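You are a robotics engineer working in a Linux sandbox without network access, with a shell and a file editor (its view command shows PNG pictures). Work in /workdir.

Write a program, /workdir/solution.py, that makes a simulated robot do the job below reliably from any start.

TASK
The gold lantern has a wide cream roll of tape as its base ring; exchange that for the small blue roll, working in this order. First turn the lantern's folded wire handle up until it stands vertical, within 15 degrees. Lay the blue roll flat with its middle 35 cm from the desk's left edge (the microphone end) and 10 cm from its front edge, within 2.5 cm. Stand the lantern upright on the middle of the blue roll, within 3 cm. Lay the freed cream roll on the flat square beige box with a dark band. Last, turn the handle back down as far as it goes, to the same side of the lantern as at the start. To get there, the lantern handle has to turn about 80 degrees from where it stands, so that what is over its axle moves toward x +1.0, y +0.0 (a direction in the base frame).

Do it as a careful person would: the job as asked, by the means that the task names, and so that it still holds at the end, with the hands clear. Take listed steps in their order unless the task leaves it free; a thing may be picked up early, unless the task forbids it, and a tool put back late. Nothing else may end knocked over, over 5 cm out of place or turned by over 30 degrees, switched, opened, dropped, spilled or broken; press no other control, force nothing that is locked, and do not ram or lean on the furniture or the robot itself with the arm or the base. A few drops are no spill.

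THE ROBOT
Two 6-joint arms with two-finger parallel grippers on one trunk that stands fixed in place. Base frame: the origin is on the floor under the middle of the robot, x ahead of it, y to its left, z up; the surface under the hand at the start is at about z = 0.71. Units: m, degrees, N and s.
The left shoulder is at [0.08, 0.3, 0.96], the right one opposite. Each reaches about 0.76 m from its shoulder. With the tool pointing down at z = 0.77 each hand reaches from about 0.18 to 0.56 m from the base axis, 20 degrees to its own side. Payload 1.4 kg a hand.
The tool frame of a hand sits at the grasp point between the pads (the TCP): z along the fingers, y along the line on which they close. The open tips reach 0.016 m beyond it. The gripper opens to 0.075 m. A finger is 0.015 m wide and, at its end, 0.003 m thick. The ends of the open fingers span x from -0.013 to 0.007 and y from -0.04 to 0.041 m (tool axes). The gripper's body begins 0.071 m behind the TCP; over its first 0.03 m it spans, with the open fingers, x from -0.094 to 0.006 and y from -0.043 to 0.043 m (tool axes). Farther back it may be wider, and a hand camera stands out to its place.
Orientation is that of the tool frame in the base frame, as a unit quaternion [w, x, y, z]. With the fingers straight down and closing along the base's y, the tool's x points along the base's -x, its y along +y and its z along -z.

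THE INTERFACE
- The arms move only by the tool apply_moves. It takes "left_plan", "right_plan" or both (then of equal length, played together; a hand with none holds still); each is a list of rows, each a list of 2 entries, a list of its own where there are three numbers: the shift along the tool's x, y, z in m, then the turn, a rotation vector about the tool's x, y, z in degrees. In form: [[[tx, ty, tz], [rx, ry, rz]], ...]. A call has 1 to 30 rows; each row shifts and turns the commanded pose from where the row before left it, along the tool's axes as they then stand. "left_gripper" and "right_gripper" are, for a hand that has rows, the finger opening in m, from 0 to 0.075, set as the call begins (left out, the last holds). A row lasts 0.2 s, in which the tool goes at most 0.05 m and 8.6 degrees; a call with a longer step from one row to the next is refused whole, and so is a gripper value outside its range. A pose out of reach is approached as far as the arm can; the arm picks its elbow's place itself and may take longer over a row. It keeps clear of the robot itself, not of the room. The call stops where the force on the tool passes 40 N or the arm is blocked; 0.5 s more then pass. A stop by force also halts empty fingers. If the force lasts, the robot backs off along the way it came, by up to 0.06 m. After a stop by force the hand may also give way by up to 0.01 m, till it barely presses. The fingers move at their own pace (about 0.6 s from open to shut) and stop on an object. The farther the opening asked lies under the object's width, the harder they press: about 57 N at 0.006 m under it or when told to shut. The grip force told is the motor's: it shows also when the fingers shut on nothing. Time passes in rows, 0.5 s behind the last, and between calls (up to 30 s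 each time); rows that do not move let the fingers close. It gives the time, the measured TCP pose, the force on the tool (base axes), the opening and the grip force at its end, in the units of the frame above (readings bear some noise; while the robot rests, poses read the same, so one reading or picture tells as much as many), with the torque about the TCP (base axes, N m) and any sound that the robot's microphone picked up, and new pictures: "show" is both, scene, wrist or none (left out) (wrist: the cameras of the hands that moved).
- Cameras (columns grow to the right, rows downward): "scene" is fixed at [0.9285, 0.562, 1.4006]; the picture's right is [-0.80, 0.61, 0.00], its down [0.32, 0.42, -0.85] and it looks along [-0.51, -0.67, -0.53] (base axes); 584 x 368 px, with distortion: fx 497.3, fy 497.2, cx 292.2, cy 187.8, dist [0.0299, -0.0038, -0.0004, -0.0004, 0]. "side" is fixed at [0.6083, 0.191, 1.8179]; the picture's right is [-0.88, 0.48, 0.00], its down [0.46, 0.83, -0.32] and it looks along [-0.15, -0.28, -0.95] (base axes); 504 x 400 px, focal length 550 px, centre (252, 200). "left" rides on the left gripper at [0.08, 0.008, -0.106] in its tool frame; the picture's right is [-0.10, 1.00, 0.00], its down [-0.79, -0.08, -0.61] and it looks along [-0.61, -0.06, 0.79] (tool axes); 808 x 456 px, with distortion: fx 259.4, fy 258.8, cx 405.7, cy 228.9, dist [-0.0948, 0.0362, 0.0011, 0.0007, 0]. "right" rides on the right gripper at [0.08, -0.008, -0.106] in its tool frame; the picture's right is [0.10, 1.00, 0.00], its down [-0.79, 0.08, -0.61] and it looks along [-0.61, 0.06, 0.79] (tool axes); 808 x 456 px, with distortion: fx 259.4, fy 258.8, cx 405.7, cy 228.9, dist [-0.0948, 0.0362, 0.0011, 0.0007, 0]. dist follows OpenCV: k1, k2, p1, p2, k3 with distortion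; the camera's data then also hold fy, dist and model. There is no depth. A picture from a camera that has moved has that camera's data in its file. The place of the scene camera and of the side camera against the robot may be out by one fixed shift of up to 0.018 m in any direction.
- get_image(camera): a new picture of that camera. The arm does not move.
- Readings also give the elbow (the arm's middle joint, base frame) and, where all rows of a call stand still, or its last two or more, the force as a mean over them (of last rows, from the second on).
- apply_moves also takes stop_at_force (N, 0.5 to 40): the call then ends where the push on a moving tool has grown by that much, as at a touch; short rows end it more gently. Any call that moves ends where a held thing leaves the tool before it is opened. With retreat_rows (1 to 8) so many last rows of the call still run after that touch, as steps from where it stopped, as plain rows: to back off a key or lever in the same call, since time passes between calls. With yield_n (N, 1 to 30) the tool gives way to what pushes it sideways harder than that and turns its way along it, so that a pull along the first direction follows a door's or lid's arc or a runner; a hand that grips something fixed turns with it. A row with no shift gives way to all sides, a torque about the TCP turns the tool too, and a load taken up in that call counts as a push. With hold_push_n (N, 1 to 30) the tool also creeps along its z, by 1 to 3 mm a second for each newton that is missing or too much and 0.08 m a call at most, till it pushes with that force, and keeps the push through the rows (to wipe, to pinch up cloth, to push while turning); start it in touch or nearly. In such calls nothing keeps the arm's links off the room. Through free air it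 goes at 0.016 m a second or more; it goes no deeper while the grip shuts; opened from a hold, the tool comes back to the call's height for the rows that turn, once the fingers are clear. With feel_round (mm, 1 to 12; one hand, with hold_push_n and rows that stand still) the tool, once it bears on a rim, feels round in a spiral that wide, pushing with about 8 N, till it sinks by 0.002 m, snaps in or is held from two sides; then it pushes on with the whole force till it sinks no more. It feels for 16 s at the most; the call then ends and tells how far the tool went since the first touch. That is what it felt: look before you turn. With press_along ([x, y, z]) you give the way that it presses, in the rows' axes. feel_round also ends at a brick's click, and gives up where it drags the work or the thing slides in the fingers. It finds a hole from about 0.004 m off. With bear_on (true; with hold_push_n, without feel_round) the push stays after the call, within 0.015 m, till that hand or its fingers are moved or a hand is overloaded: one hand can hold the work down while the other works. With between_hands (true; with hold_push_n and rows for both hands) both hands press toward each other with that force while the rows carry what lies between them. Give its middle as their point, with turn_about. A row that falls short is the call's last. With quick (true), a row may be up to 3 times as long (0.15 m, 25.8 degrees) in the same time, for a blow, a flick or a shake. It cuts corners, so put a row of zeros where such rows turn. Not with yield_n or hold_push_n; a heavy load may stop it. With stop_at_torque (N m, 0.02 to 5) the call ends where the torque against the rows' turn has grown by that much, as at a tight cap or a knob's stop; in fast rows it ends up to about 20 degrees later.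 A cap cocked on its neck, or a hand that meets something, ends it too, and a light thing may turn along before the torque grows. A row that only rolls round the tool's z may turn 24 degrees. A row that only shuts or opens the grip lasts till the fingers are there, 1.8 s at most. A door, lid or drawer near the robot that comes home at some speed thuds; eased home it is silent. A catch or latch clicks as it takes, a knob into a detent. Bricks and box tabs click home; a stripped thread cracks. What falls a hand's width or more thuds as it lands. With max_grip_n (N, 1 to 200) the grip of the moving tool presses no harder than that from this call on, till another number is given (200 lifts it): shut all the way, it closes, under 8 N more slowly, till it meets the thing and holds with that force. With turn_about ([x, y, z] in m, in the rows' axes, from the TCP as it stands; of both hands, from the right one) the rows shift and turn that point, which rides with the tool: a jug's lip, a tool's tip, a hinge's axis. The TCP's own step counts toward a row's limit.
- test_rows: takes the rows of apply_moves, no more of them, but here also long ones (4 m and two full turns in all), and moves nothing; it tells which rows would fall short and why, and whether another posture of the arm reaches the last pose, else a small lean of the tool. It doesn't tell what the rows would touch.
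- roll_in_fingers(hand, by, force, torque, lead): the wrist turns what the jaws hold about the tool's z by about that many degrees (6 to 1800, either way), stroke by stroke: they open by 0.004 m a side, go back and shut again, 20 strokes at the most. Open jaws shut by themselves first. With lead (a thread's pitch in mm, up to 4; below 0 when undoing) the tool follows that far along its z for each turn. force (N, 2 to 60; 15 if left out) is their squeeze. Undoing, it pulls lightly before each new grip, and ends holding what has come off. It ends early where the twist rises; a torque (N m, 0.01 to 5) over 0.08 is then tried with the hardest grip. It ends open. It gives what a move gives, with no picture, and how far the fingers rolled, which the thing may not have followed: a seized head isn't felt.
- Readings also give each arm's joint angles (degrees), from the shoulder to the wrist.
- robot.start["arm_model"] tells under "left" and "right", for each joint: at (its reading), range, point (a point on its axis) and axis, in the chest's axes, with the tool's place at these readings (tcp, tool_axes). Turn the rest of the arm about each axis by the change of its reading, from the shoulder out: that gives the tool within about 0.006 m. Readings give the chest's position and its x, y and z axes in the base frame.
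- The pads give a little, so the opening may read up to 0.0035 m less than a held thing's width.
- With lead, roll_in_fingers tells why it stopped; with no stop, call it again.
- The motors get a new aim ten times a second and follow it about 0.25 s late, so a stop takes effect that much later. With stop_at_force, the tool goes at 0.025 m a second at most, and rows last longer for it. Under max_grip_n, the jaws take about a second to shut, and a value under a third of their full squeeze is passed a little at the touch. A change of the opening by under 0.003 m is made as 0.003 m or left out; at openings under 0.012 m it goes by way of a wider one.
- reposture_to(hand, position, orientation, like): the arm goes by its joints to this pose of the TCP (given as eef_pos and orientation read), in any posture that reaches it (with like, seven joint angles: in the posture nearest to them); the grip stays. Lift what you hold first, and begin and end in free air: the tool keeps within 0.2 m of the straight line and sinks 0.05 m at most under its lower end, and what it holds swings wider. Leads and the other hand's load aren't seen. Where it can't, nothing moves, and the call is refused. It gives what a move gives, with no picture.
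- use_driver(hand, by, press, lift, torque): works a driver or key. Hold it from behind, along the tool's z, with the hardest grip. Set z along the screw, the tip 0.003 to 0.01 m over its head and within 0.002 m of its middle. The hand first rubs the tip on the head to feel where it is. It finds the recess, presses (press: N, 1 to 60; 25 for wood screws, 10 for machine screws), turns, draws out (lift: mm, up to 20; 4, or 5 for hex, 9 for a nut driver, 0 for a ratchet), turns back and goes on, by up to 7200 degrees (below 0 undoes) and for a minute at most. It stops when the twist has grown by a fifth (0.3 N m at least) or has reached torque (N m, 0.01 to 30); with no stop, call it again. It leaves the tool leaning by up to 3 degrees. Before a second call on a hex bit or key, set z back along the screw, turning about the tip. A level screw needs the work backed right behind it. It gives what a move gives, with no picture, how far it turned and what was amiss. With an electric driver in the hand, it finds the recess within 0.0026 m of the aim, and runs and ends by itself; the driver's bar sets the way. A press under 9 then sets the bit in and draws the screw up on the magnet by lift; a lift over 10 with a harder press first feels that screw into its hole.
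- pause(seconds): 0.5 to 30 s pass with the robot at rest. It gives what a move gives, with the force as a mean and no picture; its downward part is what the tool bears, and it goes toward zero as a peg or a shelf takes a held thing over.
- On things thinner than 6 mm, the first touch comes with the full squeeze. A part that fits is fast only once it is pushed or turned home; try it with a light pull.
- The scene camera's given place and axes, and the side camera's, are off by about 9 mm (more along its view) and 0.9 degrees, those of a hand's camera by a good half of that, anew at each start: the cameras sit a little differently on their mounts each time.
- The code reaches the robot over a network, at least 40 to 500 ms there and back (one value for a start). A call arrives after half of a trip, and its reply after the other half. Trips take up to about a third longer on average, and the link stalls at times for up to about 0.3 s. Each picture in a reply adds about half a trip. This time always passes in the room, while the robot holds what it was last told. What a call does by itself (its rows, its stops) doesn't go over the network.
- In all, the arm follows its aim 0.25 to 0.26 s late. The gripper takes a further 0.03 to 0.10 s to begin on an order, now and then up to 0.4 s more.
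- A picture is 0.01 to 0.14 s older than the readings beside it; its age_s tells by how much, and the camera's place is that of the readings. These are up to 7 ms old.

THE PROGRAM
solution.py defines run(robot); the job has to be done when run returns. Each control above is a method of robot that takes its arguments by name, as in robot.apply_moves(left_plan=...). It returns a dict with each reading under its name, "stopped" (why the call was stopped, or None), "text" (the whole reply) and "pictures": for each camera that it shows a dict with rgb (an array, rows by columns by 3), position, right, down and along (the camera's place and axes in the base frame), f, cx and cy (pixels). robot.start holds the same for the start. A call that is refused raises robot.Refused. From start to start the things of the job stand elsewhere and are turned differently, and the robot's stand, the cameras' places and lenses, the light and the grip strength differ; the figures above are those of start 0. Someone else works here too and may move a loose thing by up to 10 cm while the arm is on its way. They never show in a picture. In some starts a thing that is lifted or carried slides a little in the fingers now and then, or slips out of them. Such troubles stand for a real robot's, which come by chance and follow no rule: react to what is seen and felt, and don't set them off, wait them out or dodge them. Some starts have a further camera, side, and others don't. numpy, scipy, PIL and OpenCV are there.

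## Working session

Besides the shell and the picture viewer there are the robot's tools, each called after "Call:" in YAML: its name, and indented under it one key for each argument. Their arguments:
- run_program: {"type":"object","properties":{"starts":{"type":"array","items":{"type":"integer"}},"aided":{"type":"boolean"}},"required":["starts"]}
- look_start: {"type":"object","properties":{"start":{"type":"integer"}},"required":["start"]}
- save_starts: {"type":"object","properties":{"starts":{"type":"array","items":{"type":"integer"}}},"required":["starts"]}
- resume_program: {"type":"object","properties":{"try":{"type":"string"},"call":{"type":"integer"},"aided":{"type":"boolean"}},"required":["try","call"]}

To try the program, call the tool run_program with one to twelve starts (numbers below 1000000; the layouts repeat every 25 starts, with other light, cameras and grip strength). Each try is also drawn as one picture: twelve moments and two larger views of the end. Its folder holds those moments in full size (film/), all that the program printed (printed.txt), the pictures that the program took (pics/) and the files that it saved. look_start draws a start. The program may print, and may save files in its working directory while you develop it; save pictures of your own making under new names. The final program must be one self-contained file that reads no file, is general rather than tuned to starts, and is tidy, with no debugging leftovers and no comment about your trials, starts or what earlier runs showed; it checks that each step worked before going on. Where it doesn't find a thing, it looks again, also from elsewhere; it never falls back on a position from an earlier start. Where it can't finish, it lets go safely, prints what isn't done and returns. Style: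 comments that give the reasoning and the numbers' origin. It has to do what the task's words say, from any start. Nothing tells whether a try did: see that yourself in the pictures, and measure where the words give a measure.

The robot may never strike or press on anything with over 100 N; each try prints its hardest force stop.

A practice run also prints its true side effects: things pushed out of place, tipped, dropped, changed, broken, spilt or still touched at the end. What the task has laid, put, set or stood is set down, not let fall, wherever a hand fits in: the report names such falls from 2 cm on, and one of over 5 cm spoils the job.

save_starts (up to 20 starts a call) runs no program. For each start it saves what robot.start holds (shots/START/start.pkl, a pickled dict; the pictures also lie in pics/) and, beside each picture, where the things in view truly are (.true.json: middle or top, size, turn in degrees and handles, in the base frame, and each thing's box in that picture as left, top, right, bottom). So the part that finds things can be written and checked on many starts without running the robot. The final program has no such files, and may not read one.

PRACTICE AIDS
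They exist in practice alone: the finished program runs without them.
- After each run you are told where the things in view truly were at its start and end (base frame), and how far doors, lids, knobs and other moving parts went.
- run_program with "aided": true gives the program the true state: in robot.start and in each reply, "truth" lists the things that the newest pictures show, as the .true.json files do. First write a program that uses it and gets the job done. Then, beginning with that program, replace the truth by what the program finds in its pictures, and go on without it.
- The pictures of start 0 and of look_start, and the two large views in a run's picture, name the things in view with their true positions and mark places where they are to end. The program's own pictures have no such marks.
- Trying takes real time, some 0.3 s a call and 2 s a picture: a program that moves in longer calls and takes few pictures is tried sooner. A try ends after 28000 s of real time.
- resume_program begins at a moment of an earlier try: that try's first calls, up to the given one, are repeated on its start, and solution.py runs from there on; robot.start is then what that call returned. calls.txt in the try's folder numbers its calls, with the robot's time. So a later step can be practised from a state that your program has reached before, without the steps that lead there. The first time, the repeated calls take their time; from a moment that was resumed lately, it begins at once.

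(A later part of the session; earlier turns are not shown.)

```bash
cd /workdir && md5sum solution.py dev/final_v3.py && wc -l solution.py && ls -d runs/03[7-9]* && wc -c runs/03[89]_*/printed.txt; for f in runs/03[89]_*/printed.txt; do echo "== $f"; cat $f; done; wc -l runs/03[89]_*/calls.txt
```

```text
0007e8a67f3457d515fe9299233c4c52  solution.py
0007e8a67f3457d515fe9299233c4c52  dev/final_v3.py
1358 solution.py
runs/037_start240
runs/038_start240
runs/039_start242
runs/039_start243
runs/039_start244
runs/039_start245
runs/039_start246
runs/039_start247
runs/039_start248
runs/039_start249
runs/039_start250
runs/039_start252
runs/039_start265
runs/039_start290
1977 runs/038_start240/printed.txt
   0 runs/039_start242/printed.txt
   0 runs/039_start243/printed.txt
   0 runs/039_start244/printed.txt
   0 runs/039_start245/printed.txt
   0 runs/039_start246/printed.txt
   0 runs/039_start247/printed.txt
   0 runs/039_start248/printed.txt
   0 runs/039_start249/printed.txt
   0 runs/039_start250/printed.txt
   0 runs/039_start252/printed.txt
   0 runs/039_start265/printed.txt
   0 runs/039_start290/printed.txt
1977 total
== runs/038_start240/printed.txt
start z 973 F [  1.1   0.6 -11.8] T [0.14, -0.15, -0.04] q [ 31.7   4.1   0.  151.1 -49.7 120.2 104.5] gap 0.0062 
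+0/10 z 973 F [ 0.5  0.1 -8.6] T [0.1, -0.11, -0.01] q [ 31.7   4.1   0.  151.1 -49.7 120.2 104.5] gap 0.0062 
+0/10 z 973 F [ 0.   0.3 -7.8] T [0.08, -0.1, -0.01] q [ 31.7   4.1   0.  151.1 -49.7 120.2 104.5] gap 0.0062 
+0/10 z 974 F [ 0.9  0.9 -7. ] T [0.11, -0.1, 0.0] q [ 31.7   4.1   0.  151.  -49.7 120.2 104.5] gap 0.0062 
+2/3 z 974 F [ 0.4  0.3 -7.8] T [0.09, -0.12, 0.03] q [ 31.8   3.7   0.  151.  -49.3 120.3 104.5] gap 0.0062 
+2/3 z 976 F [ 1.4 -0.6 -7.6] T [0.09, -0.09, 0.02] q [ 31.9   3.4   0.  151.  -48.9 120.3 104.5] gap 0.0062 
+2/3 z 978 F [ 0.3 -1.  -7.3] T [0.1, -0.1, 0.07] q [ 31.9   2.9   0.  150.9 -48.5 120.3 104.5] gap 0.0062 
+0/10 z 978 F [ 0.7  0.  -7.2] T [0.1, -0.09, 0.07] q [ 31.9   2.9   0.  150.9 -48.5 120.3 104.5] gap 0.0062 
-2/3 z 978 F [-0.5  0.1 -5.4] T [0.11, -0.08, 0.03] q [ 31.9   2.9   0.  150.9 -48.6 120.3 104.5] gap 0.0062 
-2/3 z 978 F [-1.   0.2 -5.3] T [0.07, 0.0, 0.02] q [ 31.9   2.9   0.  150.9 -48.6 120.3 104.5] gap 0.0062 
-2/3 z 978 F [-1.6 -1.4 -2.5] T [0.02, 0.03, 0.05] q [ 31.9   3.    0.  150.9 -48.7 120.3 104.5] gap 0.0062 
-2/3 z 977 F [-1.7 -1.3 -2.3] T [0.02, 0.1, 0.02] q [ 31.8   3.3   0.  151.  -49.1 120.3 104.5] gap 0.0062 
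-2/3 z 975 F [-1.5 -1.4 -1.8] T [0.06, 0.02, 0.0] q [ 31.9   4.    0.  151.  -49.9 120.3 104.5] gap 0.0062 
-2/3 z 973 F [-1.7 -0.9 -0.7] T [-0.01, 0.1, 0.06] q [ 31.8   4.6   0.  151.  -50.4 120.3 104.5] gap 0.0062 
-2/3 z 971 F [-3.  -0.8 -2.2] T [0.02, 0.03, -0.01] q [ 31.7   5.1   0.  151.1 -51.1 120.3 104.4] gap 0.0062 
-2/3 z 970 F [-1.5 -1.2 -0.7] T [0.04, 0.05, -0.03] q [ 31.8   5.6   0.  151.1 -51.6 120.3 104.4] gap 0.0062 
-2/3 z 967 F [-0.8 -0.6 -1.5] T [0.03, 0.04, -0.01] q [ 31.8   6.3   0.  151.1 -52.3 120.3 104.4] gap 0.0062 
-2/3 z 965 F [-1.2 -0.2 -2. ] T [-0.03, 0.05, -0.04] q [ 31.7   7.    0.  151.2 -53.1 120.3 104.4] gap 0.0062 
== runs/039_start242/printed.txt
== runs/039_start243/printed.txt
== runs/039_start244/printed.txt
== runs/039_start245/printed.txt
== runs/039_start246/printed.txt
== runs/039_start247/printed.txt
== runs/039_start248/printed.txt
== runs/039_start249/printed.txt
== runs/039_start250/printed.txt
== runs/039_start252/printed.txt
== runs/039_start265/printed.txt
== runs/039_start290/printed.txt
  115 runs/038_start240/calls.txt
  134 runs/039_start242/calls.txt
  137 runs/039_start243/calls.txt
  146 runs/039_start244/calls.txt
  135 runs/039_start245/calls.txt
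  129 runs/039_start246/calls.txt
  139 runs/039_start247/calls.txt
  138 runs/039_start248/calls.txt
  136 runs/039_start249/calls.txt
  143 runs/039_start250/calls.txt
  136 runs/039_start252/calls.txt
  138 runs/039_start265/calls.txt
  139 runs/039_start290/calls.txt
 1765 total
```

```bash
cd /workdir && ls runs/039_start244 runs/039_start244/film 2>/dev/null; cat runs/039_start244/calls.txt | cut -c1-170
```

```text
runs/039_start244:
calls.txt
film
film.png
pics
printed.txt
solution.py

runs/039_start244/film:
00_0s.png
01_29s.png
02_48s.png
03_65s.png
04_84s.png
05_107s.png
06_127s.png
07_152s.png
08_183s.png
09_223s.png
10_261s.png
11_294s.png
1 3.3 s apply_moves
2 6.3 s apply_moves
3 6.7 s get_image
4 23.7 s apply_moves
5 24.2 s get_image
6 25.9 s apply_moves
7 26.3 s get_image
8 28.5 s apply_moves
9 28.8 s get_image
10 31.8 s apply_moves
11 35.0 s apply_moves
12 35.4 s get_image
13 39.1 s apply_moves
14 39.4 s get_image
15 41.2 s apply_moves
16 42.4 s apply_moves
17 42.7 s get_image
18 44.5 s apply_moves
19 45.7 s apply_moves
20 47.5 s apply_moves
21 49.6 s apply_moves
22 51.6 s apply_moves
23 53.5 s apply_moves
24 55.6 s apply_moves
25 57.7 s apply_moves
26 59.7 s apply_moves
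27 60.8 s apply_moves
28 62.6 s apply_moves
29 64.9 s apply_moves
30 68.3 s apply_moves
31 68.6 s get_image
32 72.3 s apply_moves
33 72.8 s get_image
34 75.3 s apply_moves
35 75.8 s get_image
36 78.0 s apply_moves
37 80.0 s apply_moves
38 80.4 s get_image
39 84.3 s apply_moves
40 84.7 s get_image
41 86.7 s apply_moves
42 87.8 s apply_moves
43 88.9 s apply_moves
44 89.3 s get_image
45 91.2 s apply_moves
46 92.7 s apply_moves
47 94.5 s apply_moves
48 97.0 s apply_moves
49 98.3 s apply_moves
50 107.0 s apply_moves
51 113.8 s apply_moves
52 120.3 s apply_moves
53 120.7 s get_image
54 122.4 s apply_moves
55 123.7 s apply_moves
56 125.1 s apply_moves
57 126.3 s apply_moves
58 127.4 s apply_moves
59 128.7 s apply_moves
60 130.1 s apply_moves
61 131.5 s apply_moves
62 133.2 s apply_moves
63 135.7 s apply_moves
64 139.1 s apply_moves
65 139.5 s get_image
66 142.7 s apply_moves
67 143.1 s get_image
68 149.8 s apply_moves
69 150.2 s get_image
70 152.2 s apply_moves
71 152.7 s get_image
72 154.6 s apply_moves
73 155.7 s apply_moves
74 156.8 s apply_moves
75 158.8 s apply_moves
76 161.9 s apply_moves
77 163.2 s apply_moves
78 168.5 s apply_moves
79 168.9 s get_image
80 173.1 s apply_moves
81 174.8 s apply_moves
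82 175.1 s get_image
83 177.3 s apply_moves
84 178.6 s apply_moves
85 179.9 s apply_moves
86 181.2 s apply_moves
87 182.5 s apply_moves
88 183.8 s apply_moves
89 186.5 s apply_moves
90 188.3 s apply_moves
91 190.6 s apply_moves
92 197.5 s apply_moves
93 198.0 s get_image
94 201.0 s apply_moves
95 201.4 s get_image
96 204.4 s apply_moves
97 204.8 s get_image
98 210.5 s apply_moves
99 210.8 s get_image
100 212.8 s apply_moves
101 213.8 s apply_moves
102 214.2 s get_image
103 216.1 s apply_moves
104 217.1 s apply_moves
105 218.7 s apply_moves
106 220.7 s apply_moves
107 223.0 s apply_moves
108 224.3 s apply_moves
109 230.5 s apply_moves
110 230.8 s get_image
111 232.1 s apply_moves
112 233.4 s apply_moves
113 234.8 s apply_moves
114 236.1 s apply_moves
115 237.3 s apply_moves
116 238.7 s apply_moves
117 239.9 s apply_moves
118 241.2 s apply_moves
119 243.0 s apply_moves
120 245.3 s apply_moves
121 247.2 s apply_moves
122 247.6 s get_image
123 252.3 s apply_moves
124 252.7 s get_image
125 257.4 s apply_moves
126 257.8 s get_image
127 259.7 s apply_moves
128 260.9 s apply_moves
129 261.9 s apply_moves
130 262.3 s get_image
131 264.2 s apply_moves
132 265.2 s apply_moves
133 266.4 s apply_moves
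134 268.3 s apply_moves
135 270.4 s apply_moves
136 272.5 s apply_moves
137 274.6 s apply_moves
138 276.7 s apply_moves
139 279.0 s apply_moves
140 281.1 s apply_moves
141 282.5 s apply_moves
142 284.3 s apply_moves
143 286.6 s apply_moves
144 289.8 s apply_moves
145 290.1 s get_image
146 293.9 s apply_moves
```

View /workdir/runs/039_start244/film.png

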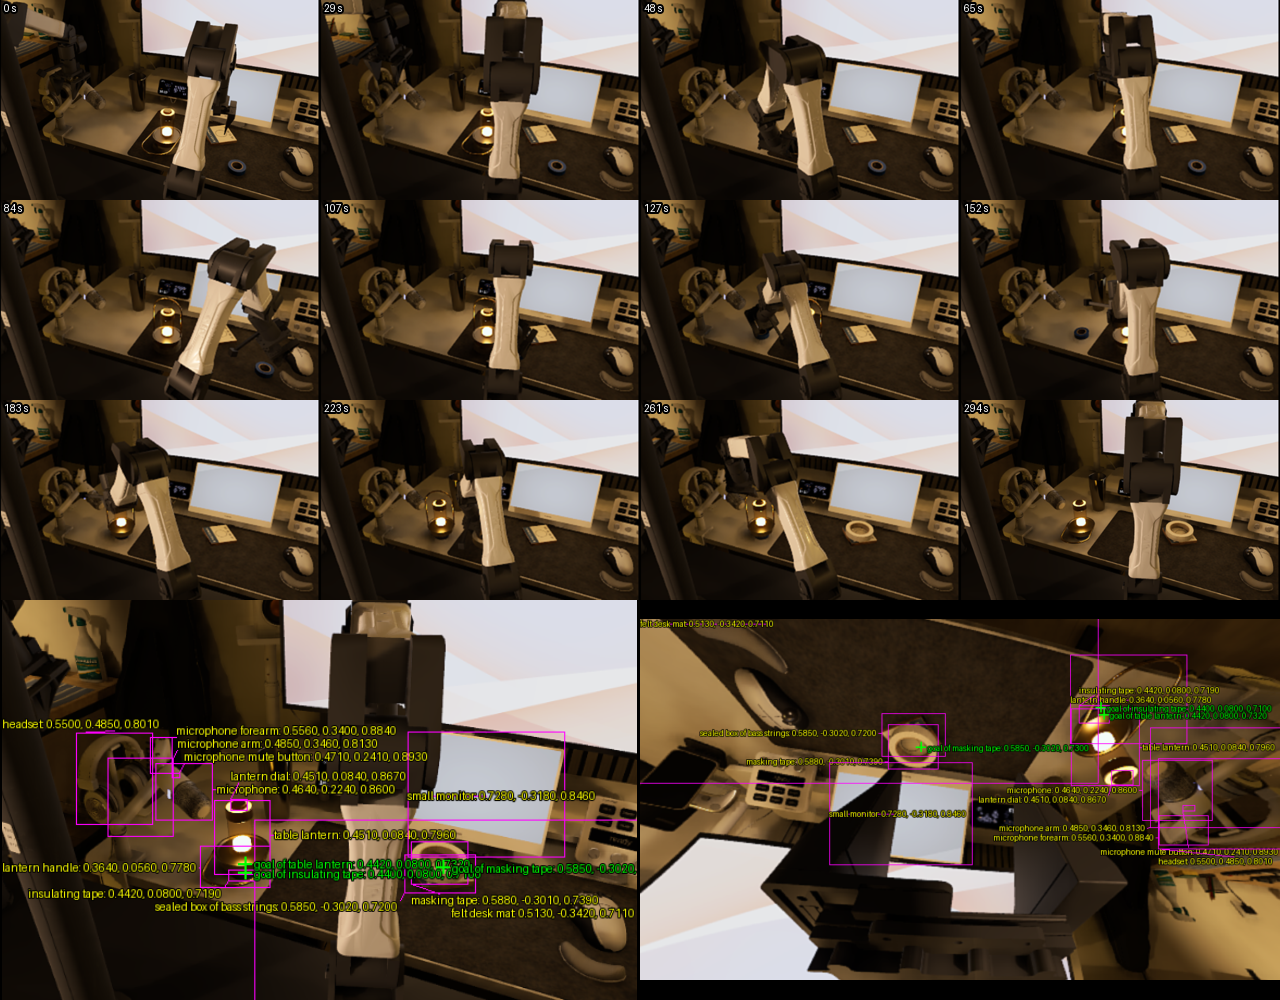

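```bash
cd /workdir && for s in 230 231 232 233 234 235 236 237 238 239 240 241; do for d in runs/*_start$s; do m=$(md5sum < $d/solution.py | cut -c1-8); echo "$d $m calls=$(wc -l < $d/calls.txt) printed=$(wc -c < $d/printed.txt)"; done; done; grep -n "open(\|np.load\|pickle\|imread\|truth" solution.py
```

```text
runs/034_start230 0007e8a6 calls=134 printed=0
runs/034_start231 0007e8a6 calls=133 printed=0
runs/034_start232 0007e8a6 calls=134 printed=0
runs/034_start233 0007e8a6 calls=150 printed=0
runs/034_start234 0007e8a6 calls=132 printed=0
runs/034_start235 0007e8a6 calls=136 printed=0
runs/034_start236 0007e8a6 calls=137 printed=0
runs/034_start237 0007e8a6 calls=161 printed=0
runs/035_start237 2f6d5748 calls=134 printed=0
runs/034_start238 0007e8a6 calls=172 printed=0
runs/035_start238 2f6d5748 calls=147 printed=0
runs/034_start239 0007e8a6 calls=169 printed=0
runs/035_start239 2f6d5748 calls=140 printed=0
runs/034_start240 0007e8a6 calls=174 printed=0
runs/035_start240 2f6d5748 calls=174 printed=0
runs/036_start240 1b28d0d0 calls=99 printed=273
runs/037_start240 c6d13807 calls=119 printed=2502
runs/038_start240 fe637569 calls=115 printed=1977
runs/034_start241 0007e8a6 calls=136 printed=0
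```

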